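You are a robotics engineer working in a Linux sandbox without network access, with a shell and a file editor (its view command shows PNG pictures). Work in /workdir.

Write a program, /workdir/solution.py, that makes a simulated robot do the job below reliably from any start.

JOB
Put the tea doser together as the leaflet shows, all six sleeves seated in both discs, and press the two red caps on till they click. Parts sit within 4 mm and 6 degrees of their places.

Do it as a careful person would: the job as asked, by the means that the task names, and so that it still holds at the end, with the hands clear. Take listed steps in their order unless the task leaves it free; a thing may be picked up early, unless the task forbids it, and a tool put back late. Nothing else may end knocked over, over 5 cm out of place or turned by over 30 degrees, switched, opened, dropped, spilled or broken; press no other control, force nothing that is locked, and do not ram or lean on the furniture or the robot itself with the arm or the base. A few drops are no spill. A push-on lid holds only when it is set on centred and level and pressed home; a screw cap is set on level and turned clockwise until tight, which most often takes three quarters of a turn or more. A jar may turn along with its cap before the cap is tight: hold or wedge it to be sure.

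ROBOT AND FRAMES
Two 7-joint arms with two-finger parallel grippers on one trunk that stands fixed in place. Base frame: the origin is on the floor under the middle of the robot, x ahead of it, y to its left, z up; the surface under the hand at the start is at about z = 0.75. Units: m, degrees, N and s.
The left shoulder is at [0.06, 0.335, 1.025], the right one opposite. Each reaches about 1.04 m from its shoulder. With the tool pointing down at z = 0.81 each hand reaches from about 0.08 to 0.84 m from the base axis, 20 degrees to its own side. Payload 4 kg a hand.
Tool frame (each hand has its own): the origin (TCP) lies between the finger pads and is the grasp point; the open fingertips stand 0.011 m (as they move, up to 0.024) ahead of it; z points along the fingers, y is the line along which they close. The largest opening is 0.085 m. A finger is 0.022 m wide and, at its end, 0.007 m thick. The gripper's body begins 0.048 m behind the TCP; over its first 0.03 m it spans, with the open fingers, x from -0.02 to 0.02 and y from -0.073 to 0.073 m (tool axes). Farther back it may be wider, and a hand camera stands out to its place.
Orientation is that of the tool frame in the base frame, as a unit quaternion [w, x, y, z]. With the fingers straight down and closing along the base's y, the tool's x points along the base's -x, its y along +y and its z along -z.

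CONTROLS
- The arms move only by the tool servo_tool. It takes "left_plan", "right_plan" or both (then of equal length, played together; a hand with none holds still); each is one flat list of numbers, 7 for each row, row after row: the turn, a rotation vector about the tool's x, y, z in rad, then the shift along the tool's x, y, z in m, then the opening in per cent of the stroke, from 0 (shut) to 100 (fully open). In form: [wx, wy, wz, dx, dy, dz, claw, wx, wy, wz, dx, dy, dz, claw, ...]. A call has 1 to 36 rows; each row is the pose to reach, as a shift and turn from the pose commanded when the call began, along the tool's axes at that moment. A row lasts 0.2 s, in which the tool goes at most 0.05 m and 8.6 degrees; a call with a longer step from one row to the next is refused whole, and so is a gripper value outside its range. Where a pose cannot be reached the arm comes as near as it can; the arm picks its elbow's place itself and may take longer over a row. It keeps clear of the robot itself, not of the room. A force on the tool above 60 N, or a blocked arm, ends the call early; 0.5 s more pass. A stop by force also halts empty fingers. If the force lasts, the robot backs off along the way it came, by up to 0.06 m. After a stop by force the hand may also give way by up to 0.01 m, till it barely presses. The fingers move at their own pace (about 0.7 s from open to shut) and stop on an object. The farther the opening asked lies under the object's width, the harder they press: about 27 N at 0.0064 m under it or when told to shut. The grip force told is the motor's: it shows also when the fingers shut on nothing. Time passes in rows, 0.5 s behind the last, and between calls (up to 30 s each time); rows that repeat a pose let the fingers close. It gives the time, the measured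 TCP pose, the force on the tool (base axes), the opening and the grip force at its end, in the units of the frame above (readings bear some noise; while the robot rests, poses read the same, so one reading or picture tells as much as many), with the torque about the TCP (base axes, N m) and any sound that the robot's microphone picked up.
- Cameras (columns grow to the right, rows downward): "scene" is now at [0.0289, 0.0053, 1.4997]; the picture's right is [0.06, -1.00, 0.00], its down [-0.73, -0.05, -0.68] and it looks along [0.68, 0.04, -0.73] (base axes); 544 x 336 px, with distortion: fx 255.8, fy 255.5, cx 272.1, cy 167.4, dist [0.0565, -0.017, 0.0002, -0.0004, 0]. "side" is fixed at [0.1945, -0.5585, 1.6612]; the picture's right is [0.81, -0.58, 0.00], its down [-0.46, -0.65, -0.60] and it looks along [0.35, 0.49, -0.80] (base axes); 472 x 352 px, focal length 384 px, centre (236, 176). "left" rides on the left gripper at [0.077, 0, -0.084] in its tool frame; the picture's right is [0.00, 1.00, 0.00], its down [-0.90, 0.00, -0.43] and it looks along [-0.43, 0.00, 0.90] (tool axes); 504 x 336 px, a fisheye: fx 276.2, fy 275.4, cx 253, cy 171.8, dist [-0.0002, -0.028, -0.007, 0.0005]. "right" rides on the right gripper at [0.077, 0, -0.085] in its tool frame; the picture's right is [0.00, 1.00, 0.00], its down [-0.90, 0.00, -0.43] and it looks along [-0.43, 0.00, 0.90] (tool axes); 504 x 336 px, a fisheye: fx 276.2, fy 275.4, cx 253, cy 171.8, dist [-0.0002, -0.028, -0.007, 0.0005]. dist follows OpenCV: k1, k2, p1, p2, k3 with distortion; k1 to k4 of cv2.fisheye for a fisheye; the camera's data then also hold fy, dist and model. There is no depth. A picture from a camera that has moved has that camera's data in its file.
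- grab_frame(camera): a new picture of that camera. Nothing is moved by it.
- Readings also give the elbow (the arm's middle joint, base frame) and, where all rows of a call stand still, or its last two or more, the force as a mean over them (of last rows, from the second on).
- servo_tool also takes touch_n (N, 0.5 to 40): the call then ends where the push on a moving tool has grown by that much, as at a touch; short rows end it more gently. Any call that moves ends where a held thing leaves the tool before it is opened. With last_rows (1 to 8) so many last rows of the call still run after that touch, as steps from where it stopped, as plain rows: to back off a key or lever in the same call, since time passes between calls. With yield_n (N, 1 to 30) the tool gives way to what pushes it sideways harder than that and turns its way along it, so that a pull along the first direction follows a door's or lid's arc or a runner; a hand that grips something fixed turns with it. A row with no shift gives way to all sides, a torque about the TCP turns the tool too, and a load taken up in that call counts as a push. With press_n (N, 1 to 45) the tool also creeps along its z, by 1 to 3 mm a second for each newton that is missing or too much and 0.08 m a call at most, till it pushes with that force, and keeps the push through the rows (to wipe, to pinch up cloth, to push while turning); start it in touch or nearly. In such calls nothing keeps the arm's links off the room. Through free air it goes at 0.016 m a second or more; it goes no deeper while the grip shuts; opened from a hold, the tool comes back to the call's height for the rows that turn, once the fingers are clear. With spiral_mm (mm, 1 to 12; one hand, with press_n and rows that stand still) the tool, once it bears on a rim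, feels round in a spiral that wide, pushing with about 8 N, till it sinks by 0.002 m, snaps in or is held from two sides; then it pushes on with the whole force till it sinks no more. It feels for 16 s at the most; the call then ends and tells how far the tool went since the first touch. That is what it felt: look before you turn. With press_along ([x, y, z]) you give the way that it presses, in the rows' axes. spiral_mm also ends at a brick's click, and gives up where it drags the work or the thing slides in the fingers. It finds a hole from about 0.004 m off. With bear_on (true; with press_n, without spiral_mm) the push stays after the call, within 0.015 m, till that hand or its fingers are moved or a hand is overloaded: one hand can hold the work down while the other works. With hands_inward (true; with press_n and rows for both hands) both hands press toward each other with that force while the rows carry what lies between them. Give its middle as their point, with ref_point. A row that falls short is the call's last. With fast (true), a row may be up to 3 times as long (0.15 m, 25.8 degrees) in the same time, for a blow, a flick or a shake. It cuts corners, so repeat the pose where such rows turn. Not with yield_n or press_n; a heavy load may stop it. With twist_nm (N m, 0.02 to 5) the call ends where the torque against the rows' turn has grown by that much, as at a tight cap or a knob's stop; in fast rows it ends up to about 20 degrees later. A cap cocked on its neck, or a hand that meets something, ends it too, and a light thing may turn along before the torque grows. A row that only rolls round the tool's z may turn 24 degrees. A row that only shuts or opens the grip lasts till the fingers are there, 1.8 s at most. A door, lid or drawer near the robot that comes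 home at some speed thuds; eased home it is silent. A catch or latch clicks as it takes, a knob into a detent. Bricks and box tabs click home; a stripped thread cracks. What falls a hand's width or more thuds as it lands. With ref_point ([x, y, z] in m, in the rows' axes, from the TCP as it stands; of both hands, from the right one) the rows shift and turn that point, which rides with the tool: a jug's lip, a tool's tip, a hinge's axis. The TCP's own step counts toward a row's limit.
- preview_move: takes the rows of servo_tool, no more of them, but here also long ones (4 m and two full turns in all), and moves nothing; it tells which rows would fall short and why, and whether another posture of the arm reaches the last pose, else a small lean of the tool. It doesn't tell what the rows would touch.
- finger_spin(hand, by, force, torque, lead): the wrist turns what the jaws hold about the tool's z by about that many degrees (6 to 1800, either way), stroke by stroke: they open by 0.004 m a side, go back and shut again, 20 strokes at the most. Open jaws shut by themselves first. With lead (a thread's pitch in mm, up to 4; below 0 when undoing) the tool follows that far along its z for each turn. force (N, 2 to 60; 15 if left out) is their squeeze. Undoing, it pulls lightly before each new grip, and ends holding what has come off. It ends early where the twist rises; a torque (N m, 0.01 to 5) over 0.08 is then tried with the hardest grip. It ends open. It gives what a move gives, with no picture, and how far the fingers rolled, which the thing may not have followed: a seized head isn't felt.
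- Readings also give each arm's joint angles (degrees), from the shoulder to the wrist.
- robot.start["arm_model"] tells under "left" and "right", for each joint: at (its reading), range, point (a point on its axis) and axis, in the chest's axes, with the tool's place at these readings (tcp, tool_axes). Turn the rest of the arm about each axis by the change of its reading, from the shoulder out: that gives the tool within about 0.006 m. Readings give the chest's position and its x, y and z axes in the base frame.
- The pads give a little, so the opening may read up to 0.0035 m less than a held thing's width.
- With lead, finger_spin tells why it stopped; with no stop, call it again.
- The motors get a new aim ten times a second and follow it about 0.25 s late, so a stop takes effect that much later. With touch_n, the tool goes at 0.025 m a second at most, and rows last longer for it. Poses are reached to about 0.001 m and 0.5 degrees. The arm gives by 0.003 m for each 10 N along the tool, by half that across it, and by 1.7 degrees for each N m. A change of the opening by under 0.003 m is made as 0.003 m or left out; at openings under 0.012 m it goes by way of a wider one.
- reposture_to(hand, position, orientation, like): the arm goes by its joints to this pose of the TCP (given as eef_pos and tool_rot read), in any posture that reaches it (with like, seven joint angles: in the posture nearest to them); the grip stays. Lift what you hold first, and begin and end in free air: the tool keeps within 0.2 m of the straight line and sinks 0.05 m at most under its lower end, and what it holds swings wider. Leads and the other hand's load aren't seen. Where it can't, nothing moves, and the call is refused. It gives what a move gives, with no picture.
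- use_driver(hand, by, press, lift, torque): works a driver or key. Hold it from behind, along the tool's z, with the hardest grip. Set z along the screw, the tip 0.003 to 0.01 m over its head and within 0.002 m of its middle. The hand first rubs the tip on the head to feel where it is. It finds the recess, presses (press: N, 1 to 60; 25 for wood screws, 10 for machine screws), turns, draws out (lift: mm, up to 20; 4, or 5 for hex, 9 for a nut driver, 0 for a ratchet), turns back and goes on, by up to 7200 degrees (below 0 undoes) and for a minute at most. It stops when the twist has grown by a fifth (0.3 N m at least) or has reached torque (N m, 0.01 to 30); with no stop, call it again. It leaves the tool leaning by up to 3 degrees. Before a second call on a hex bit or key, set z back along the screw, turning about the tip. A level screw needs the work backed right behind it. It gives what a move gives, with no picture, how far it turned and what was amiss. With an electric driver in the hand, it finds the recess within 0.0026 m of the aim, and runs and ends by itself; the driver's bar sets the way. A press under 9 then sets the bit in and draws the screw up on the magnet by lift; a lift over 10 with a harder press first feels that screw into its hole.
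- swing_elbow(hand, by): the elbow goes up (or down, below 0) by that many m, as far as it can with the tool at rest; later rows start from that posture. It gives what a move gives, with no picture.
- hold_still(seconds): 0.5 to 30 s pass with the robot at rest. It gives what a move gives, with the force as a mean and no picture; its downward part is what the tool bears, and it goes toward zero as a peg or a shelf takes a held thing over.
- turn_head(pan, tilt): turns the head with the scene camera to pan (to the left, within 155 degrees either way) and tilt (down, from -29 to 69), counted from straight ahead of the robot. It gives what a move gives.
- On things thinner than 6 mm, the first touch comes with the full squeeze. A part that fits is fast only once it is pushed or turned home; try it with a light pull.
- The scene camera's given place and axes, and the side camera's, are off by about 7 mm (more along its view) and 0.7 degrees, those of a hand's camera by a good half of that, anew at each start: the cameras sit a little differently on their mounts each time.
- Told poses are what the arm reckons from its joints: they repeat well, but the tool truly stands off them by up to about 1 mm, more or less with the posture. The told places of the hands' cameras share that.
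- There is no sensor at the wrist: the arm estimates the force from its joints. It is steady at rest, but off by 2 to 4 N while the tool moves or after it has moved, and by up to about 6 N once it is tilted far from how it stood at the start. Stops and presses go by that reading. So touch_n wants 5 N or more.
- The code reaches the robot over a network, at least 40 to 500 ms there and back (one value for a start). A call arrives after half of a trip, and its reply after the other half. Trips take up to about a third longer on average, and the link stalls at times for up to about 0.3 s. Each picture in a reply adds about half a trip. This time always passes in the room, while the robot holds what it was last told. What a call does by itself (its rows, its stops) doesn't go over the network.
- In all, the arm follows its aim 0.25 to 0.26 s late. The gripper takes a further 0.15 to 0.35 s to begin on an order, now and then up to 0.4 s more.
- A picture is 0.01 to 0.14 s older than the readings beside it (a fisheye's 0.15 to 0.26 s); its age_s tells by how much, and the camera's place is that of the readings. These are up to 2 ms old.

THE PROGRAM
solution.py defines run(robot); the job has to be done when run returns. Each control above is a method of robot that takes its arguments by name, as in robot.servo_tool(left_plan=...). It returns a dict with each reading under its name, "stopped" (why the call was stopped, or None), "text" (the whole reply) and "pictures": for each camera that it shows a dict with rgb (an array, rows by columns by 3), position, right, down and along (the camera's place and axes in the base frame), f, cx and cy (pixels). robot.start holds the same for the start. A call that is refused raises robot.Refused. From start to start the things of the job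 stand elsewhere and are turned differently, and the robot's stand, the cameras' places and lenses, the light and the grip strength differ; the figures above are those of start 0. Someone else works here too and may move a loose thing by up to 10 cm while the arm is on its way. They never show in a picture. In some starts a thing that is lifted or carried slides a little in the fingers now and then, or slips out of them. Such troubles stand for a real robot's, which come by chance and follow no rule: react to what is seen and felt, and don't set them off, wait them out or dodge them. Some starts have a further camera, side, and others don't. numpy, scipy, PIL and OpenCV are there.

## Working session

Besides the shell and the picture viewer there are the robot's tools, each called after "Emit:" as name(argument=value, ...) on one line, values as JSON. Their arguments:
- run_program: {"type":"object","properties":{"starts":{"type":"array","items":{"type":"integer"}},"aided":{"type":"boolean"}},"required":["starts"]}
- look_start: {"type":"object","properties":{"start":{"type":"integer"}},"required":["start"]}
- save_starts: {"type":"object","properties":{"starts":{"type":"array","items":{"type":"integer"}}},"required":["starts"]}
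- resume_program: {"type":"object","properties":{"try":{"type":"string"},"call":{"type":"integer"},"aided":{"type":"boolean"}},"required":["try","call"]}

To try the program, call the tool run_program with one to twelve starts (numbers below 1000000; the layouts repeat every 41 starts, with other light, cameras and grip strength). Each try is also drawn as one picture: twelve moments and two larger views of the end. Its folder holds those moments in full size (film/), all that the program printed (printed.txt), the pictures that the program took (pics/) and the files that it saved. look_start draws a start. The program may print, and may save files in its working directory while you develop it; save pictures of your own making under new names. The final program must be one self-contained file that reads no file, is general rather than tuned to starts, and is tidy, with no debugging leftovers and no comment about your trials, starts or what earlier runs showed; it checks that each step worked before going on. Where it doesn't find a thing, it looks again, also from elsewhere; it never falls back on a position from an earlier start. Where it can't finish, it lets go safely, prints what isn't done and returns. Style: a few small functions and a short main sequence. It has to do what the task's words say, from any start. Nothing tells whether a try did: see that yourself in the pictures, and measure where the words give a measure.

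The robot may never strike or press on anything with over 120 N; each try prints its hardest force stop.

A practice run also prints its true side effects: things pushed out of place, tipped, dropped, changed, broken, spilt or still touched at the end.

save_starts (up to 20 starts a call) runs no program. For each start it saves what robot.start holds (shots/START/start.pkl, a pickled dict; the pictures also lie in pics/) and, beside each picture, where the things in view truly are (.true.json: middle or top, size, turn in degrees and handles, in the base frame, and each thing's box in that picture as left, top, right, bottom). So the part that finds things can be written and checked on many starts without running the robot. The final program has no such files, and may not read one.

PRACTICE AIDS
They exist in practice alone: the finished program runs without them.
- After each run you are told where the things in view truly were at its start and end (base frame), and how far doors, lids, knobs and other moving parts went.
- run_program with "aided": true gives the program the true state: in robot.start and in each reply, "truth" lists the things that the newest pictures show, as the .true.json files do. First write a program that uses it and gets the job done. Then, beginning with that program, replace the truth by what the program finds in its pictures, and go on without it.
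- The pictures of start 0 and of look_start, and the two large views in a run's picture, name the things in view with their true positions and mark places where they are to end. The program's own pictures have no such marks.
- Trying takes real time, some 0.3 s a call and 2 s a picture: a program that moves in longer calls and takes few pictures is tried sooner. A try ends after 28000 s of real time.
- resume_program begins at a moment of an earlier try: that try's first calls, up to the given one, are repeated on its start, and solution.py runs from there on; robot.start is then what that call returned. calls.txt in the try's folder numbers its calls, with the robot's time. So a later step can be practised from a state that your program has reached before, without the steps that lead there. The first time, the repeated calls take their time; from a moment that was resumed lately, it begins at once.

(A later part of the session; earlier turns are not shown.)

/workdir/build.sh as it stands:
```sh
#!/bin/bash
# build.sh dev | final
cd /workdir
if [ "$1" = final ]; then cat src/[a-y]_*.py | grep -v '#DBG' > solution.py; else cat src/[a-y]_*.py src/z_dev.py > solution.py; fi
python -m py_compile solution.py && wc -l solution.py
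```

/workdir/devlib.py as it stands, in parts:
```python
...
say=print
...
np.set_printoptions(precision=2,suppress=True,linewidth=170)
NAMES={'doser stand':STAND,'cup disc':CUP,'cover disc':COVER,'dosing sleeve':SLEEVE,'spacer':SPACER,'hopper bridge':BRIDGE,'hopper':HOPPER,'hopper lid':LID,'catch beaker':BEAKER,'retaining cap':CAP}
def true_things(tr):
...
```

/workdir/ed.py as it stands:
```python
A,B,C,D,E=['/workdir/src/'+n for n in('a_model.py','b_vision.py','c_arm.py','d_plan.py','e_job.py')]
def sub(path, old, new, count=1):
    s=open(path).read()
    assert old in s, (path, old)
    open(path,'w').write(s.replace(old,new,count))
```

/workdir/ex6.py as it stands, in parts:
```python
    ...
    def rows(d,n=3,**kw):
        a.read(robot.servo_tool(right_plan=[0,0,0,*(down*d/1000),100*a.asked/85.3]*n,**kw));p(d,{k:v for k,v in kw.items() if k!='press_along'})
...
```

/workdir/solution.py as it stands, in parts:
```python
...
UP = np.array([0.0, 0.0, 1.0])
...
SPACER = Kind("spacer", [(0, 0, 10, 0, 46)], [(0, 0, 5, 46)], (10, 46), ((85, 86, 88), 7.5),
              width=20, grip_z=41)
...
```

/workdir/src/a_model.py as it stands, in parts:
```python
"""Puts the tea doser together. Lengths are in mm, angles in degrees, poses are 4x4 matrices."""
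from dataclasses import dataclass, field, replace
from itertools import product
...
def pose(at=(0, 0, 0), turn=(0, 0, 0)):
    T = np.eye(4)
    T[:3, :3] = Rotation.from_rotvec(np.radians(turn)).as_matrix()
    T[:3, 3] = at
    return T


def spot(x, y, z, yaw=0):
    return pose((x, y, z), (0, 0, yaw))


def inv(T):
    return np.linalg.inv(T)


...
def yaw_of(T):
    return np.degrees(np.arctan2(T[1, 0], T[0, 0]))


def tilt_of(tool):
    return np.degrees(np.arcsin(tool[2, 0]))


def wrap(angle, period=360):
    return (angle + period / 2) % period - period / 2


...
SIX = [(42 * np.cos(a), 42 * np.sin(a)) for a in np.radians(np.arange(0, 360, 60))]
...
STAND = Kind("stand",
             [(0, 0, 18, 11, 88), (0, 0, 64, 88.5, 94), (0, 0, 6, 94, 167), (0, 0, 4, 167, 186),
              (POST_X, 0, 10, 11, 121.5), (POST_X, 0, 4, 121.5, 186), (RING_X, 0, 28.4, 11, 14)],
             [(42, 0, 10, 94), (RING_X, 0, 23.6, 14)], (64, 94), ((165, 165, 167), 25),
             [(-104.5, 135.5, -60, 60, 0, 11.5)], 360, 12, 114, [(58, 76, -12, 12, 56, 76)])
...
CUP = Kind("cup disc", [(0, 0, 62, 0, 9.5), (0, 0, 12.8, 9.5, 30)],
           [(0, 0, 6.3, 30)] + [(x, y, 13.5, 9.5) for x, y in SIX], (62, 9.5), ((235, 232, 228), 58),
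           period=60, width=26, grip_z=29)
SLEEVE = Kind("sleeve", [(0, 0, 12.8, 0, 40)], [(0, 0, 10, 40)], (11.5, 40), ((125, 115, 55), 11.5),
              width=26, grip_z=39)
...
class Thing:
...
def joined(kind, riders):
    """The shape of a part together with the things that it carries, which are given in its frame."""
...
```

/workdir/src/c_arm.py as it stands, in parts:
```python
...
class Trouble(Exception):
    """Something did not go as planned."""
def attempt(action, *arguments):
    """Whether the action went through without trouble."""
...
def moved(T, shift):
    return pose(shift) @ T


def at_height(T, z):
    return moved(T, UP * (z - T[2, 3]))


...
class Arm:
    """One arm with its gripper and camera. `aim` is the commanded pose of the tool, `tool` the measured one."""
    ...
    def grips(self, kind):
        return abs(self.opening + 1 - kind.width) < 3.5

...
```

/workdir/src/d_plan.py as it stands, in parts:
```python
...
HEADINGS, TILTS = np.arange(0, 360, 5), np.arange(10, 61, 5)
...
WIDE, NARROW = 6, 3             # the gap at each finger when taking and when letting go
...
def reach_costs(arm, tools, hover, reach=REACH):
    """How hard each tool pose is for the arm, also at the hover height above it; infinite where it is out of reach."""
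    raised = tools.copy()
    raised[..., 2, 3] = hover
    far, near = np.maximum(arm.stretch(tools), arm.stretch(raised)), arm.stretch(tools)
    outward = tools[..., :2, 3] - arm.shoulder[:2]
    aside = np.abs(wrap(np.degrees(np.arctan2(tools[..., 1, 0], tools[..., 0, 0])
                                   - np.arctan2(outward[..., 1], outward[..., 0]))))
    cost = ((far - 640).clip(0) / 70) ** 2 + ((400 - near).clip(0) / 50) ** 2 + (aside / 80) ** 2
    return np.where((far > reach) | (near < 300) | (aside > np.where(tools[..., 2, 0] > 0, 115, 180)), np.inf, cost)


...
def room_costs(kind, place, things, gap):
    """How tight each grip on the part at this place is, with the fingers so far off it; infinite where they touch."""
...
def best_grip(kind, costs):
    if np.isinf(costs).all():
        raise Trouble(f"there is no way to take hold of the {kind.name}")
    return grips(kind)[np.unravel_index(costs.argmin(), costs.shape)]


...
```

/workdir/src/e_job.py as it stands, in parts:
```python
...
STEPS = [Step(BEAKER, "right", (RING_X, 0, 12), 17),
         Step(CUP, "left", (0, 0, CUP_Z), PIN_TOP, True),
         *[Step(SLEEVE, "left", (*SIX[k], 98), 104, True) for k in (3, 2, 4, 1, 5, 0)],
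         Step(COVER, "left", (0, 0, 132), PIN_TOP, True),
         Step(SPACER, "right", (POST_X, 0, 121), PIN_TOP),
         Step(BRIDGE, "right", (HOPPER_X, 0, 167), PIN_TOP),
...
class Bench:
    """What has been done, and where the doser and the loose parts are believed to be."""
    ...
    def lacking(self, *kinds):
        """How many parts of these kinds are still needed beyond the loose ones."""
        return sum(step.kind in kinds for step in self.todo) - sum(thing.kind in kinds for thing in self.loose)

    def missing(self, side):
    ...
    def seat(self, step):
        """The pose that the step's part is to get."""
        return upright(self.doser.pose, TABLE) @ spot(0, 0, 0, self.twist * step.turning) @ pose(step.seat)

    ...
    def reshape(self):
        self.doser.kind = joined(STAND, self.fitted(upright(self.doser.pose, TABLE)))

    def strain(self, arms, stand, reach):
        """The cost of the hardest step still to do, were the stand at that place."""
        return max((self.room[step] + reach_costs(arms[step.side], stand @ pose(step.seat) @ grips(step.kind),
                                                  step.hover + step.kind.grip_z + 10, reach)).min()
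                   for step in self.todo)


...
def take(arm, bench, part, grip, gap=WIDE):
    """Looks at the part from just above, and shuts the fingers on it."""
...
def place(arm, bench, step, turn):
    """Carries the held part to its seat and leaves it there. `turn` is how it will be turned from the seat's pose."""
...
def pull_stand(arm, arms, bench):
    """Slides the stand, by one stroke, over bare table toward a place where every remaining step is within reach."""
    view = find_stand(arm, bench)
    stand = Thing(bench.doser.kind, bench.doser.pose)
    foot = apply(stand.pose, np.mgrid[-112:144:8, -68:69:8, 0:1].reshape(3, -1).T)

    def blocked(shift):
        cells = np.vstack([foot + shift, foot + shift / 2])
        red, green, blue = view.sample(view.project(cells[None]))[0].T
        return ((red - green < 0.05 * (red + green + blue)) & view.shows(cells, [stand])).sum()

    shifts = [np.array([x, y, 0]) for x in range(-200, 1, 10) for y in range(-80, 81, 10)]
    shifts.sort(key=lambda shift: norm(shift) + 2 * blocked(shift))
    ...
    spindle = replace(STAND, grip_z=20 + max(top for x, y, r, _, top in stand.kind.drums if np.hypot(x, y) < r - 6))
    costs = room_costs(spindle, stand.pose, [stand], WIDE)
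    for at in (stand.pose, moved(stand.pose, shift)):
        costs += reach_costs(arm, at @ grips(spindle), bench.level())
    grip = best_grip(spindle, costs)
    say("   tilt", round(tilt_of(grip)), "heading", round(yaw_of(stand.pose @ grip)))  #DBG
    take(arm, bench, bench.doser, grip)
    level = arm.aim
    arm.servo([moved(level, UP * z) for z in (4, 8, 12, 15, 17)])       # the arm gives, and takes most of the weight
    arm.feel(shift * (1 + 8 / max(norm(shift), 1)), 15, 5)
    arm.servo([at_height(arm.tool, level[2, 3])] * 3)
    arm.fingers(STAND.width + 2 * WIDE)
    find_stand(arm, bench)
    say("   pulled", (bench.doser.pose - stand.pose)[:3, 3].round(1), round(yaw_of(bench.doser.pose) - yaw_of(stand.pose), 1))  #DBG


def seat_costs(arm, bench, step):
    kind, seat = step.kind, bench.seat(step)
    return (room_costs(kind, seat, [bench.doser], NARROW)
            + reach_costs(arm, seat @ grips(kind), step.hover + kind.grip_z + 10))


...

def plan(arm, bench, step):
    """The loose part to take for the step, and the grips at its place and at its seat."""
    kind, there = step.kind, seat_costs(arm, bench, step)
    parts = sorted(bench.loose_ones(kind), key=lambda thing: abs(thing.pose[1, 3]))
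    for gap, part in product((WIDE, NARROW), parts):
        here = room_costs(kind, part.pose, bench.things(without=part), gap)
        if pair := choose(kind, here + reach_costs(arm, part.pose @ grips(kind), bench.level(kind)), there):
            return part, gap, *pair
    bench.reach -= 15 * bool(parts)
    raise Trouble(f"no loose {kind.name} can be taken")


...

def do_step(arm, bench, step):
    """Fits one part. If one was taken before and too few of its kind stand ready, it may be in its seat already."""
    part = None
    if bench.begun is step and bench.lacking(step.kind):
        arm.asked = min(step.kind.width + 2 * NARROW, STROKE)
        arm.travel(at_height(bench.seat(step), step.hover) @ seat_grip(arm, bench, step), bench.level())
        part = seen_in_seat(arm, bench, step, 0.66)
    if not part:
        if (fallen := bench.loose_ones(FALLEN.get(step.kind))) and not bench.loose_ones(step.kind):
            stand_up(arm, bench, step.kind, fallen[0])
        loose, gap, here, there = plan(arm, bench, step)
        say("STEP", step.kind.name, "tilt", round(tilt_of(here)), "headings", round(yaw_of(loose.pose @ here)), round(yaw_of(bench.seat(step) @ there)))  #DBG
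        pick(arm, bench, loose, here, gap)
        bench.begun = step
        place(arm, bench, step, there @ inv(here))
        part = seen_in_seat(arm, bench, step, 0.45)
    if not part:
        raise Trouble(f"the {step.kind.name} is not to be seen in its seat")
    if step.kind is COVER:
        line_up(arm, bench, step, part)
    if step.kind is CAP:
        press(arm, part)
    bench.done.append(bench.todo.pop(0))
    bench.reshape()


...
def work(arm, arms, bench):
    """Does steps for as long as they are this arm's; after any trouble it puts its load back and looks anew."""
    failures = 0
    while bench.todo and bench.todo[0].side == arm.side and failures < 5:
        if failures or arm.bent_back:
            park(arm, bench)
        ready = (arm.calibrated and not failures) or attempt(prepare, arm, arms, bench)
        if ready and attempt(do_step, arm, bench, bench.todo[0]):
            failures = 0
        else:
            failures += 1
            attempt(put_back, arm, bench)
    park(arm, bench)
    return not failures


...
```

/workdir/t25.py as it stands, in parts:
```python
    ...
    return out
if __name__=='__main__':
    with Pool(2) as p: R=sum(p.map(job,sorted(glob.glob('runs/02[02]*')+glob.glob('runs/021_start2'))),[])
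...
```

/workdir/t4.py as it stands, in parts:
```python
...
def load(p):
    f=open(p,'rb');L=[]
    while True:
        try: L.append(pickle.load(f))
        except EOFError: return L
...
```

```bash
cd /workdir && cat > t32.py <<'EOF'
from devlib import *
class A:
    def __init__(s,side): s.shoulder=np.array([60,335*(1 if side=='left' else -1),1025])
    stretch=Arm.stretch
arms={s:A(s) for s in('left','right')}
b=Bench()
def stand(n):
    f=glob.glob(f'/workdir/shots/{n}/pics/*scene.true.json') or glob.glob(f'/workdir/shots/{n}/**/*.true.json',recursive=True)
    T=json.load(open(f[0])); T=T if isinstance(T,list) else T.get('things',T)
    return true_things([t for t in T if t['name']=='doser stand'])[0].pose
if __name__=='__main__':
  print([s.kind.name[:4] for s in STEPS])
  for n in range(30):
    S=stand(n);row=[]
    for step in STEPS:
        tools=S@pose(step.seat)@grips(step.kind);arm=arms[step.side];h=step.hover+step.kind.grip_z+10
        ok=np.isfinite(b.room[step]+reach_costs(arm,tools,h,9999))
        raised=tools.copy();raised[...,2,3]=h
        far=np.where(ok,np.maximum(arm.stretch(tools),arm.stretch(raised)),np.inf)
        i=np.unravel_index(far.argmin(),far.shape)
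        if far.min()>712: row.append(f'{STEPS.index(step)}{step.kind.name[:4]}:{far.min():.0f}/{arm.stretch(tools)[i]:.0f}(t{TILTS[i[1]]},h{yaw_of(tools[i]):.0f})')
    if row: print(n,S[:2,3].round(),round(yaw_of(S)),*row)
EOF
python t32.py
```

```text
['beak', 'cup ', 'slee', 'slee', 'slee', 'slee', 'slee', 'slee', 'cove', 'spac', 'brid', 'cap', 'cap', 'hopp', 'lid']
0 [641.  24.] 11 0beak:720/702(t15,h26)
2 [759.  58.] -4 0beak:829/814(t15,h11) 7slee:758/730(t15,h-19)
3 [690.  15.] -91 5slee:717/688(t15,h-26)
4 [676. -72.] -5 7slee:719/702(t50,h-95)
5 [705. -50.] -156 3slee:759/731(t15,h-26)
6 [749. -91.] 176 2slee:752/742(t60,h-89) 3slee:730/720(t60,h21)
9 [674. -20.] -2 0beak:723/705(t15,h13)
10 [756. -85.] 0 0beak:775/758(t15,h15) 6slee:786/771(t50,h30) 7slee:777/761(t50,h-90)
14 [712. -26.] -90 5slee:753/725(t15,h-30)
16 [749.  69.] -89 5slee:747/718(t15,h-24) 10brid:726/721(t55,h91)
17 [709.  57.] -93 5slee:716/686(t15,h-23)
18 [696. -60.] 137 2slee:756/728(t15,h-33)
20 [666. -39.] -85 5slee:722/692(t15,h-30)
21 [739. -33.] -83 5slee:779/751(t15,h-28) 10brid:720/716(t55,h97)
22 [714. -38.] -87 5slee:761/733(t15,h-32)
25 [684.  72.] -12 0beak:768/751(t15,h3)
26 [736.  65.] -89 5slee:737/708(t15,h-24) 10brid:712/708(t55,h91)
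27 [713. -41.] -92 5slee:761/733(t15,h-32)
29 [ 607. -121.] 155 2slee:721/691(t15,h-40)
```

```bash
cd /workdir && cat > t33.py <<'EOF'
from t32 import *
for gz in (29,33):
  K=replace(CUP,grip_z=gz)
  for n in (6,):
    rotor=Thing(joined(CUP,[Thing(SLEEVE,pose((*SIX[k],4))) for k in range(n)]),pose((0,0,94)))
    t=time.time();c=room_costs(K,pose((0,0,94)),[Thing(STAND,np.eye(4)),rotor],NARROW)-((TILTS-25)/30)**2
    print(gz,n,round(time.time()-t,2));print((8/c[:13]).round(1).T)
    print([int(h) for h in HEADINGS if np.isfinite(c[h//5]).any()])
EOF
python t33.py
```

```text
29 6 0.39
[[0. 0. 0. 0. 0. 0. 0. 0. 0. 0. 0. 0. 0.]
 [0. 0. 0. 0. 0. 0. 0. 0. 0. 0. 0. 0. 0.]
 [0. 0. 0. 0. 0. 0. 0. 0. 0. 0. 0. 0. 0.]
 [0. 0. 0. 0. 0. 0. 0. 0. 0. 0. 0. 0. 0.]
 [0. 0. 0. 0. 0. 0. 0. 0. 0. 0. 0. 0. 0.]
 [0. 0. 0. 0. 0. 0. 0. 0. 0. 0. 0. 0. 0.]
 [0. 0. 0. 0. 0. 0. 0. 0. 0. 0. 0. 0. 0.]
 [0. 0. 0. 0. 0. 0. 0. 0. 0. 0. 0. 0. 0.]
 [0. 0. 0. 0. 0. 0. 0. 0. 0. 0. 0. 0. 0.]
 [0. 0. 0. 0. 0. 0. 0. 0. 0. 0. 0. 0. 0.]
 [0. 0. 0. 0. 0. 0. 0. 0. 0. 0. 0. 0. 0.]]
[]
33 6 0.31
[[0. 0. 0. 0. 0. 0. 0. 0. 0. 0. 0. 0. 0.]
 [0. 0. 0. 0. 0. 0. 0. 0. 0. 0. 0. 0. 0.]
 [0. 0. 0. 0. 0. 0. 0. 0. 0. 0. 0. 0. 0.]
 [0. 0. 0. 0. 0. 0. 0. 0. 0. 0. 0. 0. 0.]
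 [0. 0. 0. 0. 0. 0. 0. 0. 0. 0. 0. 0. 0.]
 [0. 0. 0. 0. 0. 0. 0. 0. 0. 0. 0. 0. 0.]
 [0. 0. 0. 0. 0. 0. 0. 0. 0. 0. 0. 0. 0.]
 [0. 0. 0. 0. 0. 0. 0. 0. 0. 0. 0. 0. 0.]
 [0. 0. 0. 0. 0. 0. 0. 0. 0. 0. 0. 0. 0.]
 [0. 0. 0. 0. 0. 0. 0. 0. 0. 0. 0. 0. 0.]
 [0. 0. 0. 0. 0. 0. 0. 0. 0. 0. 0. 0. 0.]]
[]
```

```bash
cd /workdir && python - <<'EOF'
from ed import *
sub(A,'from dataclasses import','from copy import copy\nfrom dataclasses import')
sub(E,'for z in (4, 8, 12, 15, 17)])       # the arm gives, and takes most of the weight','for z in (4, 7, 10, 13)])       # the arm gives, and takes half of the weight')
sub(E,'np.mgrid[-112:144:8, -68:69:8, 0:1]','np.mgrid[-124:157:8, -76:77:8, 0:1]')
sub(D,'np.maximum(arm.stretch(tools), arm.stretch(raised))','np.maximum(arm.stretch(tools), arm.stretch(raised) - 6)')
sub(E,'''    def strain(self, arms, stand, reach):
        """The cost of the hardest step still to do, were the stand at that place."""
''','''    def imagined(self, turn=0, without=None):
        """The bench as it would be with the discs turned further, or with a step not done."""
        other = copy(self)
        other.doser, other.twist = copy(self.doser), self.twist + turn
        other.done = [step for step in self.done if step is not without]
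        other.reshape()
        return other

    def strain(self, arms, stand, reach):
        """The cost of the hardest step still to do, were the stand at that place. Pockets can be turned nearer."""
''')
sub(E,'''                   for step in self.todo)
''','''                   for step in self.todo if step.kind is not SLEEVE)
''')
sub(E,'''def plan(arm, bench, step):''','''def crank(arm, bench):
    """Turns the cup disc on by one pocket, by a sleeve that sits in it, so that a free pocket comes within reach."""
    options = []
    for turn in np.array([60, -60]) - wrap(bench.twist, 60):
        stages = [bench.imagined(turn * share) for share in (0, 0.5, 1)]
        after = min(seat_costs(arm, stages[-1], step).min() for step in bench.todo if step.kind is SLEEVE)
        options += [(min(after, 99) + sum(seat_costs(arm, stage, step) for stage in stages), turn, step)
                    for step in bench.done[2:]]
    if not options:
        raise Trouble("no pocket is within reach")
    costs, turn, step = min(options, key=lambda option: option[0].min())
    grip, sleeve = best_grip(SLEEVE, costs), Thing(SLEEVE, bench.seat(step))
    say("CRANK", round(turn), STEPS.index(step), "tilt", round(tilt_of(grip)), "heading", round(yaw_of(sleeve.pose @ grip)), costs.min().round(1))  #DBG
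    take(arm, bench.imagined(without=step), sleeve, grip, NARROW)
    start, axis = arm.aim, sleeve.pose @ inv(pose(step.seat))
    arm.servo([axis @ spot(0, 0, 0, turn * k / 12) @ inv(axis) @ start for k in (*range(1, 13), 12)], touch_n=12)
    bench.twist += yaw_of(arm.tool @ inv(start))
    bench.reshape()
    arm.release(NARROW)
    arm.go(at_height(arm.aim, step.hover + SLEEVE.grip_z))


def next_pocket(arm, bench):
    """Puts a sleeve's step first whose pocket is within reach."""
    for _ in range(4):
        for step in bench.todo:
            if step.kind is SLEEVE and np.isfinite(seat_costs(arm, bench, step)).any():
                bench.todo.sort(key=lambda other: other is not step)
                return
        crank(arm, bench)
    raise Trouble("no pocket comes within reach")


def plan(arm, bench, step):''')
sub(E,'''def do_step(arm, bench, step):
    """Fits one part. If one was taken before and too few of its kind stand ready, it may be in its seat already."""
    part = None
''','''def do_step(arm, bench):
    """Fits the next part. If one was taken before and too few of its kind stand ready, it may be seated already."""
    if bench.todo[0].kind is SLEEVE:
        next_pocket(arm, bench)
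    step, part = bench.todo[0], None
''')
sub(E,'attempt(do_step, arm, bench, bench.todo[0])','attempt(do_step, arm, bench)')
EOF
cat > t34.py <<'EOF'
from t32 import *
import devlib
from multiprocessing import Pool
class Fake(A):
    def servo(s,rows,**k): s.tool=s.aim=rows[-1]
    def release(s,g):pass
    def go(s,*a):pass
def fake_take(arm,bench,part,grip,gap): arm.aim=arm.tool=part.pose@grip
devlib.take=fake_take
def job(a):
    n,dx,dy=a
    out=[];devlib.say=lambda *a: out.append(' '.join(map(str,a)))
    B=copy(b);B.todo=STEPS[2:];B.done=STEPS[:2];B.doser=Thing(STAND,moved(stand(n),(dx,dy,0)));B.reshape()
    pull=np.isinf(b.strain(arms,B.doser.pose,718));arm=Fake('left');t=time.time()
    try:
        while B.todo[0].kind is SLEEVE:
            next_pocket(arm,B);out.append(f'{STEPS.index(B.todo[0])}({seat_costs(arm,B,B.todo[0]).min():.1f})');B.done=B.done+[B.todo.pop(0)];B.reshape()
    except Trouble as e: out.append(str(e))
    return f"{a} {'PULL' if pull else ''} {time.time()-t:.0f}s "+' '.join(out)
with Pool(4) as p:
    for r in p.imap(job,[(n,0,0) for n in (0,3,4,5,6,9,14,16,17,18,20,21,22,26,27,29)]+[(6,20,-40),(18,50,-40),(5,50,-40),(14,30,-60)]): print(r)
EOF
nproc; python t34.py
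```

```text
2
(0, 0, 0)  4s 2(1.2) 3(1.3) 4(2.3) 5(1.8) 6(2.0) 7(2.2)
(3, 0, 0)  4s 2(2.6) 3(3.3) 4(1.0) 5(3.0) 6(1.5) 7(2.8)
(4, 0, 0)  4s 2(1.9) 3(1.8) 4(2.6) 5(2.6) 6(5.7) 7(6.3)
(5, 0, 0)  20s 2(2.9) 4(1.0) 5(1.8) 6(0.9) 7(1.5) CRANK -60 7 tilt 25 heading -6 10.6 3(2.9)
(6, 0, 0)  33s 4(1.6) 5(1.5) 6(0.9) 7(1.4) CRANK 60 6 tilt 35 heading -49 11.1 2(2.7) CRANK 60 4 tilt 35 heading -49 11.1 3(2.7)
(9, 0, 0)  4s 2(1.4) 3(1.6) 4(2.6) 5(2.6) 6(3.1) 7(3.3)
(14, 0, 0)  20s 2(2.8) 3(3.8) 4(1.0) 6(1.6) 7(2.9) CRANK -60 6 tilt 20 heading -5 11.0 5(2.9)
(16, 0, 0) PULL 19s 2(2.7) 3(4.3) 4(0.9) 6(1.5) 7(2.8) CRANK -60 6 tilt 20 heading -4 10.8 5(2.8)
(17, 0, 0)  4s 2(2.7) 3(3.7) 4(0.9) 5(3.0) 6(1.4) 7(2.7)
(18, 0, 0)  20s 3(1.8) 4(2.5) 5(0.8) 6(1.0) 7(1.3) CRANK -60 5 tilt 25 heading -8 10.4 2(2.8)
(20, 0, 0)  4s 2(2.2) 3(2.8) 4(1.1) 5(3.1) 6(1.7) 7(3.0)
(21, 0, 0)  20s 2(2.8) 3(3.9) 4(1.1) 6(1.9) 7(3.1) CRANK -60 7 tilt 45 heading 12 12.3 5(3.1)
(22, 0, 0)  20s 2(2.8) 3(3.7) 4(1.1) 6(1.7) 7(2.9) CRANK -60 6 tilt 20 heading -2 11.3 5(2.9)
(26, 0, 0)  19s 2(2.7) 3(3.9) 4(0.9) 6(1.5) 7(2.8) CRANK -60 6 tilt 20 heading -4 10.7 5(2.8)
(27, 0, 0)  20s 2(2.8) 3(4.1) 4(1.0) 6(1.6) 7(2.9) CRANK -60 6 tilt 20 heading -7 11.2 5(2.9)
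(29, 0, 0)  4s 2(2.9) 3(2.4) 4(1.5) 5(1.1) 6(0.8) 7(1.3)
(6, 20, -40)  30s 4(1.8) 5(1.8) 6(1.0) 7(1.6) CRANK 60 6 tilt 40 heading -49 12.1 2(2.7) CRANK 60 4 tilt 40 heading -49 12.1 3(2.7)
(18, 50, -40)  20s 3(2.1) 4(3.1) 5(0.9) 6(1.2) 7(1.4) CRANK -60 5 tilt 35 heading -3 11.0 2(2.8)
(5, 50, -40)  19s 2(2.9) 4(1.1) 5(2.3) 6(1.1) 7(1.9) CRANK -60 7 tilt 35 heading -6 11.3 3(3.1)
(14, 30, -60)  22s 2(2.8) 4(1.2) 6(1.9) 7(3.3) CRANK -60 7 tilt 45 heading 5 12.7 5(3.3) CRANK -60 5 tilt 45 heading 5 12.7 3(3.3)
```

```bash
cd /workdir && cat > exp_drop.py <<'EOF'
_place=place;_count={}
def place(arm,bench,step,turn):
    k=step.kind;_count[k]=_count.get(k,0)+1
    if (k is SLEEVE and _count[k] in (2,4)) or (k is SPACER and _count[k]==1):
        say("   TEST DROP")
        arm.go(moved(arm.aim,UP*(55 if _count[k]==4 else 85))@pose(turn=(0,-25 if _count[k]!=4 else 30,0)))
        arm.asked=70;arm.servo([arm.aim]*4)
        raise Trouble("test drop")
    _place(arm,bench,step,turn)
EOF
cat src/[a-y]_*.py src/z_dev.py exp_drop.py > solution.py; python -m py_compile solution.py
```

```text
(no output)
```

Emit:
run_program(starts=[14,6,21,18], aided=true)

```text
start 14: the program ran to its end; ended at 791 s after 340 calls; force stops 0; side effects: none; picture: runs/028_start14/film.png
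truly, at the start (base frame, m): doser stand middle [0.712, -0.041, 0.844], turned -90.0 degrees; cup disc middle [0.679, 0.173, 0.769], turned -75.0 degrees; cover disc middle [0.679, 0.327, 0.768], turned -75.0 degrees; dosing sleeve middle [0.575, 0.372, 0.774], turned -90.0 degrees; dosing sleeve middle [0.575, 0.323, 0.774], turned -90.0 degrees; dosing sleeve middle [0.575, 0.274, 0.774], turned -90.0 degrees; dosing sleeve middle [0.575, 0.225, 0.774], turned -90.0 degrees; dosing sleeve middle [0.575, 0.176, 0.774], turned -90.0 degrees; dosing sleeve middle [0.575, 0.127, 0.774], turned -90.0 degrees; spacer middle [0.576, -0.365, 0.777], turned -93.0 degrees; hopper bridge middle [0.58, -0.272, 0.77], turned -93.0 degrees; hopper middle [0.691, -0.254, 0.803], turned -93.0 degrees; hopper lid middle [0.686, -0.364, 0.768], turned -93.0 degrees; catch beaker middle [0.682, -0.462, 0.778], turned -93.0 degrees; retaining cap middle [0.574, -0.415, 0.762], turned -93.0 degrees; retaining cap middle [0.571, -0.465, 0.762], turned -93.0 degrees
truly, at the end (base frame, m): doser stand middle [0.712, -0.041, 0.844], turned -90.0 degrees; cup disc middle [0.712, -0.025, 0.859], turned -149.0 degrees; cover disc middle [0.712, -0.024, 0.896], turned -91.0 degrees; dosing sleeve middle [0.713, -0.067, 0.868], turned -37.0 degrees; dosing sleeve middle [0.676, -0.046, 0.868], turned 167.0 degrees; dosing sleeve middle [0.676, -0.004, 0.868], turned -158.0 degrees; dosing sleeve middle [0.712, 0.018, 0.868], turned -132.0 degrees; dosing sleeve middle [0.749, -0.045, 0.868], turned 66.0 degrees; dosing sleeve middle [0.748, -0.002, 0.868], turned -163.0 degrees; spacer middle [0.547, -0.33, 0.768], turned -109.0 degrees; hopper bridge middle [0.58, -0.272, 0.77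], turned -92.0 degrees; hopper middle [0.691, -0.254, 0.803], turned -93.0 degrees; hopper lid middle [0.686, -0.364, 0.768], turned -93.0 degrees; catch beaker middle [0.71, -0.125, 0.786], turned -7.0 degrees; retaining cap middle [0.574, -0.415, 0.762], turned -93.0 degrees; retaining cap middle [0.571, -0.465, 0.762], turned -93.0 degrees
Trouble: test drop
Trouble: test drop
Trouble: the sleeve is not between the fingers
Trouble: test drop
Trouble: there is no room to stand a fallen part up
Trouble: there is no room to stand a fallen part up
Trouble: there is no room to stand a fallen part up
Trouble: there is no room to stand a fallen part up
Not done: spacer, bridge, cap, cap, hopper, lid

start 6: the program ran to its end; ended at 702 s after 336 calls; force stops 0; side effects: none; picture: runs/028_start6/film.png
truly, at the start (base frame, m): doser stand middle [0.734, -0.09, 0.844], turned 176.0 degrees; cup disc middle [0.67, 0.108, 0.769], turned -74.0 degrees; cover disc middle [0.667, 0.262, 0.768], turned -74.0 degrees; dosing sleeve middle [0.562, 0.306, 0.774], turned -89.0 degrees; dosing sleeve middle [0.563, 0.257, 0.774], turned -89.0 degrees; dosing sleeve middle [0.564, 0.208, 0.774], turned -89.0 degrees; dosing sleeve middle [0.565, 0.159, 0.774], turned -89.0 degrees; dosing sleeve middle [0.566, 0.11, 0.774], turned -89.0 degrees; dosing sleeve middle [0.567, 0.061, 0.774], turned -89.0 degrees; spacer middle [0.583, -0.392, 0.777], turned -96.0 degrees; hopper bridge middle [0.593, -0.3, 0.77], turned -96.0 degrees; hopper middle [0.705, -0.289, 0.803], turned -96.0 degrees; hopper lid middle [0.693, -0.399, 0.768], turned -96.0 degrees; catch beaker middle [0.682, -0.496, 0.778], turned -96.0 degrees; retaining cap middle [0.578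, -0.442, 0.762], turned -96.0 degrees; retaining cap middle [0.572, -0.492, 0.762], turned -96.0 degrees
truly, at the end (base frame, m): doser stand middle [0.734, -0.09, 0.844], turned 176.0 degrees; cup disc middle [0.75, -0.091, 0.859], turned 177.0 degrees; cover disc middle [0.751, -0.091, 0.896], turned -123.0 degrees; dosing sleeve middle [0.708, -0.089, 0.868], turned -122.0 degrees; dosing sleeve middle [0.773, -0.055, 0.868], turned 178.0 degrees; dosing sleeve middle [0.792, -0.093, 0.868], turned 115.0 degrees; dosing sleeve middle [0.732, -0.053, 0.868], turned 122.0 degrees; dosing sleeve middle [0.727, -0.125, 0.868], turned 159.0 degrees; dosing sleeve middle [0.77, -0.128, 0.868], turned 154.0 degrees; spacer middle [0.561, -0.437, 0.763], turned 135.0 degrees; hopper bridge middle [0.593, -0.3, 0.77], turned -96.0 degrees; hopper middle [0.705, -0.289, 0.803], turned -96.0 degrees; hopper lid middle [0.693, -0.399, 0.768], turned -96.0 degrees; catch beaker middle [0.649, -0.085, 0.786], turned -74.0 degrees; retaining cap middle [0.581, -0.445, 0.762], turned -99.0 degrees; retaining cap middle [0.572, -0.492, 0.762], turned -96.0 degrees
Trouble: test drop
Trouble: test drop
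Trouble: test drop
Trouble: there is no room to stand a fallen part up
Trouble: there is no room to stand a fallen part up
Trouble: there is no room to stand a fallen part up
Trouble: there is no room to stand a fallen part up
Not done: spacer, bridge, cap, cap, hopper, lid

start 21: the program ran to its end; ended at 848 s after 394 calls; force stops 0; side effects: doser spacer on the floor; picture: runs/028_start21/film.png
truly, at the start (base frame, m): doser stand middle [0.741, -0.048, 0.844], turned -83.0 degrees; cup disc middle [0.725, 0.204, 0.769], turned -69.0 degrees; cover disc middle [0.71, 0.358, 0.768], turned -69.0 degrees; dosing sleeve middle [0.602, 0.393, 0.774], turned -84.0 degrees; dosing sleeve middle [0.607, 0.344, 0.774], turned -84.0 degrees; dosing sleeve middle [0.612, 0.295, 0.774], turned -84.0 degrees; dosing sleeve middle [0.617, 0.247, 0.774], turned -84.0 degrees; dosing sleeve middle [0.621, 0.198, 0.774], turned -84.0 degrees; dosing sleeve middle [0.626, 0.149, 0.774], turned -84.0 degrees; spacer middle [0.619, -0.399, 0.777], turned -92.0 degrees; hopper bridge middle [0.621, -0.306, 0.77], turned -92.0 degrees; hopper middle [0.732, -0.287, 0.803], turned -92.0 degrees; hopper lid middle [0.729, -0.396, 0.768], turned -92.0 degrees; catch beaker middle [0.726, -0.494, 0.778], turned -92.0 degrees; retaining cap middle [0.617, -0.449, 0.762], turned -92.0 degrees; retaining cap middle [0.616, -0.499, 0.762], turned -92.0 degrees
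truly, at the end (base frame, m): doser stand middle [0.741, -0.048, 0.844], turned -83.0 degrees; cup disc middle [0.739, -0.032, 0.859], turned -141.0 degrees; cover disc middle [0.739, -0.033, 0.896], turned -82.0 degrees; dosing sleeve middle [0.744, -0.074, 0.868], turned -101.0 degrees; dosing sleeve middle [0.706, -0.058, 0.868], turned 175.0 degrees; dosing sleeve middle [0.7, -0.016, 0.868], turned -156.0 degrees; dosing sleeve middle [0.733, 0.01, 0.868], turned -125.0 degrees; dosing sleeve middle [0.778, -0.047, 0.868], turned 148.0 degrees; dosing sleeve middle [0.772, -0.005, 0.868], turned -154.0 degrees; spacer middle [0.476, -0.348, 0.009], turned 45.0 degrees; hopper bridge middle [0.624, -0.304, 0.77], turned -90.0 degrees; hopper middle [0.733, -0.295, 0.803], turned -90.0 degrees; hopper lid middle [0.733, -0.404, 0.768], turned -90.0 degrees; catch beaker middle [0.751, -0.132, 0.786], turned 0.0 degrees; retaining cap middle [0.623, -0.461, 0.762], turned -90.0 degrees; retaining cap middle [0.623, -0.511, 0.762], turned -90.0 degrees
Trouble: test drop
Trouble: test drop
Trouble: the sleeve is not between the fingers
Trouble: test drop
Trouble: the spacer is not where it was
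Trouble: the spacer is not where it was
Trouble: the spacer is not where it was
Trouble: the spacer is not between the fingers
Not done: spacer, bridge, cap, cap, hopper, lid

start 18: the program ran to its end; ended at 778 s after 368 calls; force stops 0; side effects: none; picture: runs/028_start18/film.png
truly, at the start (base frame, m): doser stand middle [0.685, -0.05, 0.844], turned 137.0 degrees; cup disc middle [0.73, 0.197, 0.769], turned -74.0 degrees; cover disc middle [0.727, 0.351, 0.768], turned -74.0 degrees; dosing sleeve middle [0.622, 0.394, 0.774], turned -89.0 degrees; dosing sleeve middle [0.623, 0.345, 0.774], turned -89.0 degrees; dosing sleeve middle [0.624, 0.296, 0.774], turned -89.0 degrees; dosing sleeve middle [0.625, 0.247, 0.774], turned -89.0 degrees; dosing sleeve middle [0.626, 0.198, 0.774], turned -89.0 degrees; dosing sleeve middle [0.627, 0.149, 0.774], turned -89.0 degrees; spacer middle [0.647, -0.404, 0.777], turned -92.0 degrees; hopper bridge middle [0.651, -0.311, 0.77], turned -92.0 degrees; hopper middle [0.761, -0.292, 0.803], turned -92.0 degrees; hopper lid middle [0.757, -0.402, 0.768], turned -92.0 degrees; catch beaker middle [0.754, -0.5, 0.778], turned -92.0 degrees; retaining cap middle [0.645, -0.454, 0.762], turned -92.0 degrees; retaining cap middle [0.643, -0.504, 0.762], turned -92.0 degrees
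truly, at the end (base frame, m): doser stand middle [0.685, -0.05, 0.844], turned 137.0 degrees; cup disc middle [0.697, -0.061, 0.859], turned -164.0 degrees; cover disc middle [0.727, 0.351, 0.768], turned -74.0 degrees; dosing sleeve middle [0.708, -0.019, 0.868], turned -171.0 degrees; dosing sleeve middle [0.737, -0.048, 0.868], turned 138.0 degrees; dosing sleeve middle [0.667, -0.032, 0.868], turned -140.0 degrees; dosing sleeve middle [0.728, -0.089, 0.868], turned 109.0 degrees; dosing sleeve middle [0.178, -0.047, 0.059], turned -107.0 degrees; dosing sleeve middle [0.657, -0.073, 0.868], turned -153.0 degrees; spacer middle [0.647, -0.404, 0.777], turned -92.0 degrees; hopper bridge middle [0.651, -0.311, 0.77], turned -92.0 degrees; hopper middle [0.761, -0.292, 0.803], turned -92.0 degrees; hopper lid middle [0.757, -0.402, 0.768], turned -92.0 degrees; catch beaker middle [0.624, 0.007, 0.786], turned -110.0 degrees; retaining cap middle [0.645, -0.454, 0.762], turned -92.0 degrees; retaining cap middle [0.643, -0.504, 0.762], turned -92.0 degrees
Trouble: test drop
Trouble: test drop
Trouble: no loose sleeve can be taken
Trouble: no loose sleeve can be taken
Trouble: no loose sleeve can be taken
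Trouble: no loose sleeve can be taken
Trouble: no loose sleeve can be taken
Not done: sleeve, cover disc, spacer, bridge, cap, cap, hopper, lid
```

```bash
cd /workdir && for s in 14 6 21 18; do echo "== $s"; grep -E "found|STAND UP|CRANK|TROUBLE|TWIST|missing" runs/028_start$s/log.txt | sed -E "s/\('(stan|lid|hopp|cove|cup |brid|cap|beak)'[^)]*\),? ?//g; s/ +/ /g" | uniq | cut -c1-190 | head -24; done; ./seg 028_start14 "STAND UP" 24
```

```text
== 14
 found [('spac', 576, -365, 0)]
 found [('slee', 576, 323, 0), ('slee', 576, 274, 0), ('slee', 576, 175, 0), ('slee', 576, 224, 0), ('slee', 576, 373, 0), ('slee', 575, 125, 0)]
TROUBLE test drop
 found [('slee', 576, 273, 0), ('slee', 576, 323, 0), ('slee', 576, 372, 0), ('slee', 576, 224, 0), ('slee', 564, 190, 0)]
TROUBLE test drop
 found [('slee', 576, 273, 0), ('slee', 597, 234, 0), ('slee', 576, 323, 0), ('slee', 576, 372, 0)]
TROUBLE the sleeve is not between the fingers
 found [('slee', 576, 274, 0), ('slee', 577, 323, 0), ('slee', 576, 372, 0), ('slee', 568, 142, 0)]
CRANK -60 6 tilt 20 heading -6 11.3
 TWIST 3.2
 TWIST -0.2
TROUBLE test drop
 found [('spac_', 547, -330, 128)]
TROUBLE there is no room to stand a fallen part up
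 found [('spac_', 547, -330, 128)]
TROUBLE there is no room to stand a fallen part up
 found [('spac_', 547, -330, 127)]
TROUBLE there is no room to stand a fallen part up
 found [('spac_', 547, -330, 127)]
TROUBLE there is no room to stand a fallen part up
== 6
 found [('spac', 583, -391, 0)]
 found [('slee', 565, 208, 0), ('slee', 564, 257, 0), ('slee', 564, 306, 0), ('slee', 567, 110, 0), ('slee', 566, 159, 0), ('slee', 567, 62, 0)]
TROUBLE test drop
 found [('slee', 563, 306, 0), ('slee', 564, 207, 0), ('slee', 564, 256, 0), ('slee', 566, 159, 0), ('slee_', 541, 145, 106)]
TROUBLE test drop
 missing ['sleeve']
 found [('slee', 564, 306, 0), ('slee', 564, 258, 0), ('slee', 582, 193, 0), ('slee_', 556, 150, 102)]
CRANK -59 7 tilt 35 heading 10 11.2
CRANK -61 5 tilt 35 heading 12 11.7
STAND UP [559. 134. 785.] -78 to [670. 107. 756.] 1
 TWIST 0.4
TROUBLE test drop
 found [('spac_', 561, -436, 45)]
TROUBLE there is no room to stand a fallen part up
 found [('spac_', 561, -436, 45)]
TROUBLE there is no room to stand a fallen part up
 found [('spac_', 561, -436, 46)]
TROUBLE there is no room to stand a fallen part up
 found [('spac_', 561, -437, 46)]
TROUBLE there is no room to stand a fallen part up
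== 21
 found [('spac', 619, -399, 0)]
 found [('slee', 607, 343, 0), ('slee', 603, 392, 0), ('slee', 621, 197, 0), ('slee', 625, 148, 0), ('slee', 611, 295, 0), ('slee', 616, 246, 0)]
TROUBLE test drop
 found [('slee', 612, 294, 0), ('slee', 602, 192, 0), ('slee', 607, 343, 0), ('slee', 602, 392, 0), ('slee', 616, 246, 0)]
TROUBLE test drop
 found [('slee', 632, 227, 0), ('slee', 607, 343, 0), ('slee', 612, 294, 0), ('slee', 602, 392, 0)]
CRANK -61 6 tilt 30 heading -7 11.6
TROUBLE the sleeve is not between the fingers
 found [('slee', 622, 298, 0)]
 TWIST 1.3
TROUBLE test drop
 missing ['spacer']
 found [('spac_', 598, -314, 177)]
STAND UP [ 578. -313. 783.] 177 to [632. 228. 756.] 45
TROUBLE the spacer is not where it was
 missing ['spacer']
 found [('spac_', 597, -314, 178)]
STAND UP [ 578. -313. 783.] 178 to [632. 228. 756.] 45
TROUBLE the spacer is not where it was
 missing ['spacer']
 found [('spac_', 598, -300, 179)]
STAND UP [ 578. -299. 783.] 179 to [632. 228. 756.] 45
TROUBLE the spacer is not where it was
 missing ['spacer']
== 18
 found [('spac', 648, -404, 0)]
 found [('slee', 623, 346, 0), ('slee', 625, 248, 0), ('slee', 624, 297, 0), ('slee', 626, 199, 0), ('slee', 622, 394, 0), ('slee', 627, 150, 0)]
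TROUBLE test drop
 missing ['sleeve']
 found [('slee', 624, 297, 0), ('slee', 623, 395, 0), ('slee', 625, 248, 0), ('slee', 623, 346, 0)]
TROUBLE test drop
 missing ['sleeve']
 found [('slee', 645, 308, 0), ('slee', 622, 395, 0), ('slee', 624, 346, 0)]
CRANK -61 5 tilt 25 heading -7 10.9
TROUBLE no loose sleeve can be taken
 missing ['sleeve']
 found []
TROUBLE no loose sleeve can be taken
 missing ['sleeve']
 found []
TROUBLE no loose sleeve can be taken
 missing ['sleeve']
 found []
TROUBLE no loose sleeve can be taken
 missing ['sleeve']
 found []
TROUBLE no loose sleeve can be taken
```

```bash
cd /workdir && ./build.sh dev && cp solution.py tmp/sol_029.py
```

```text
1220 solution.py
```

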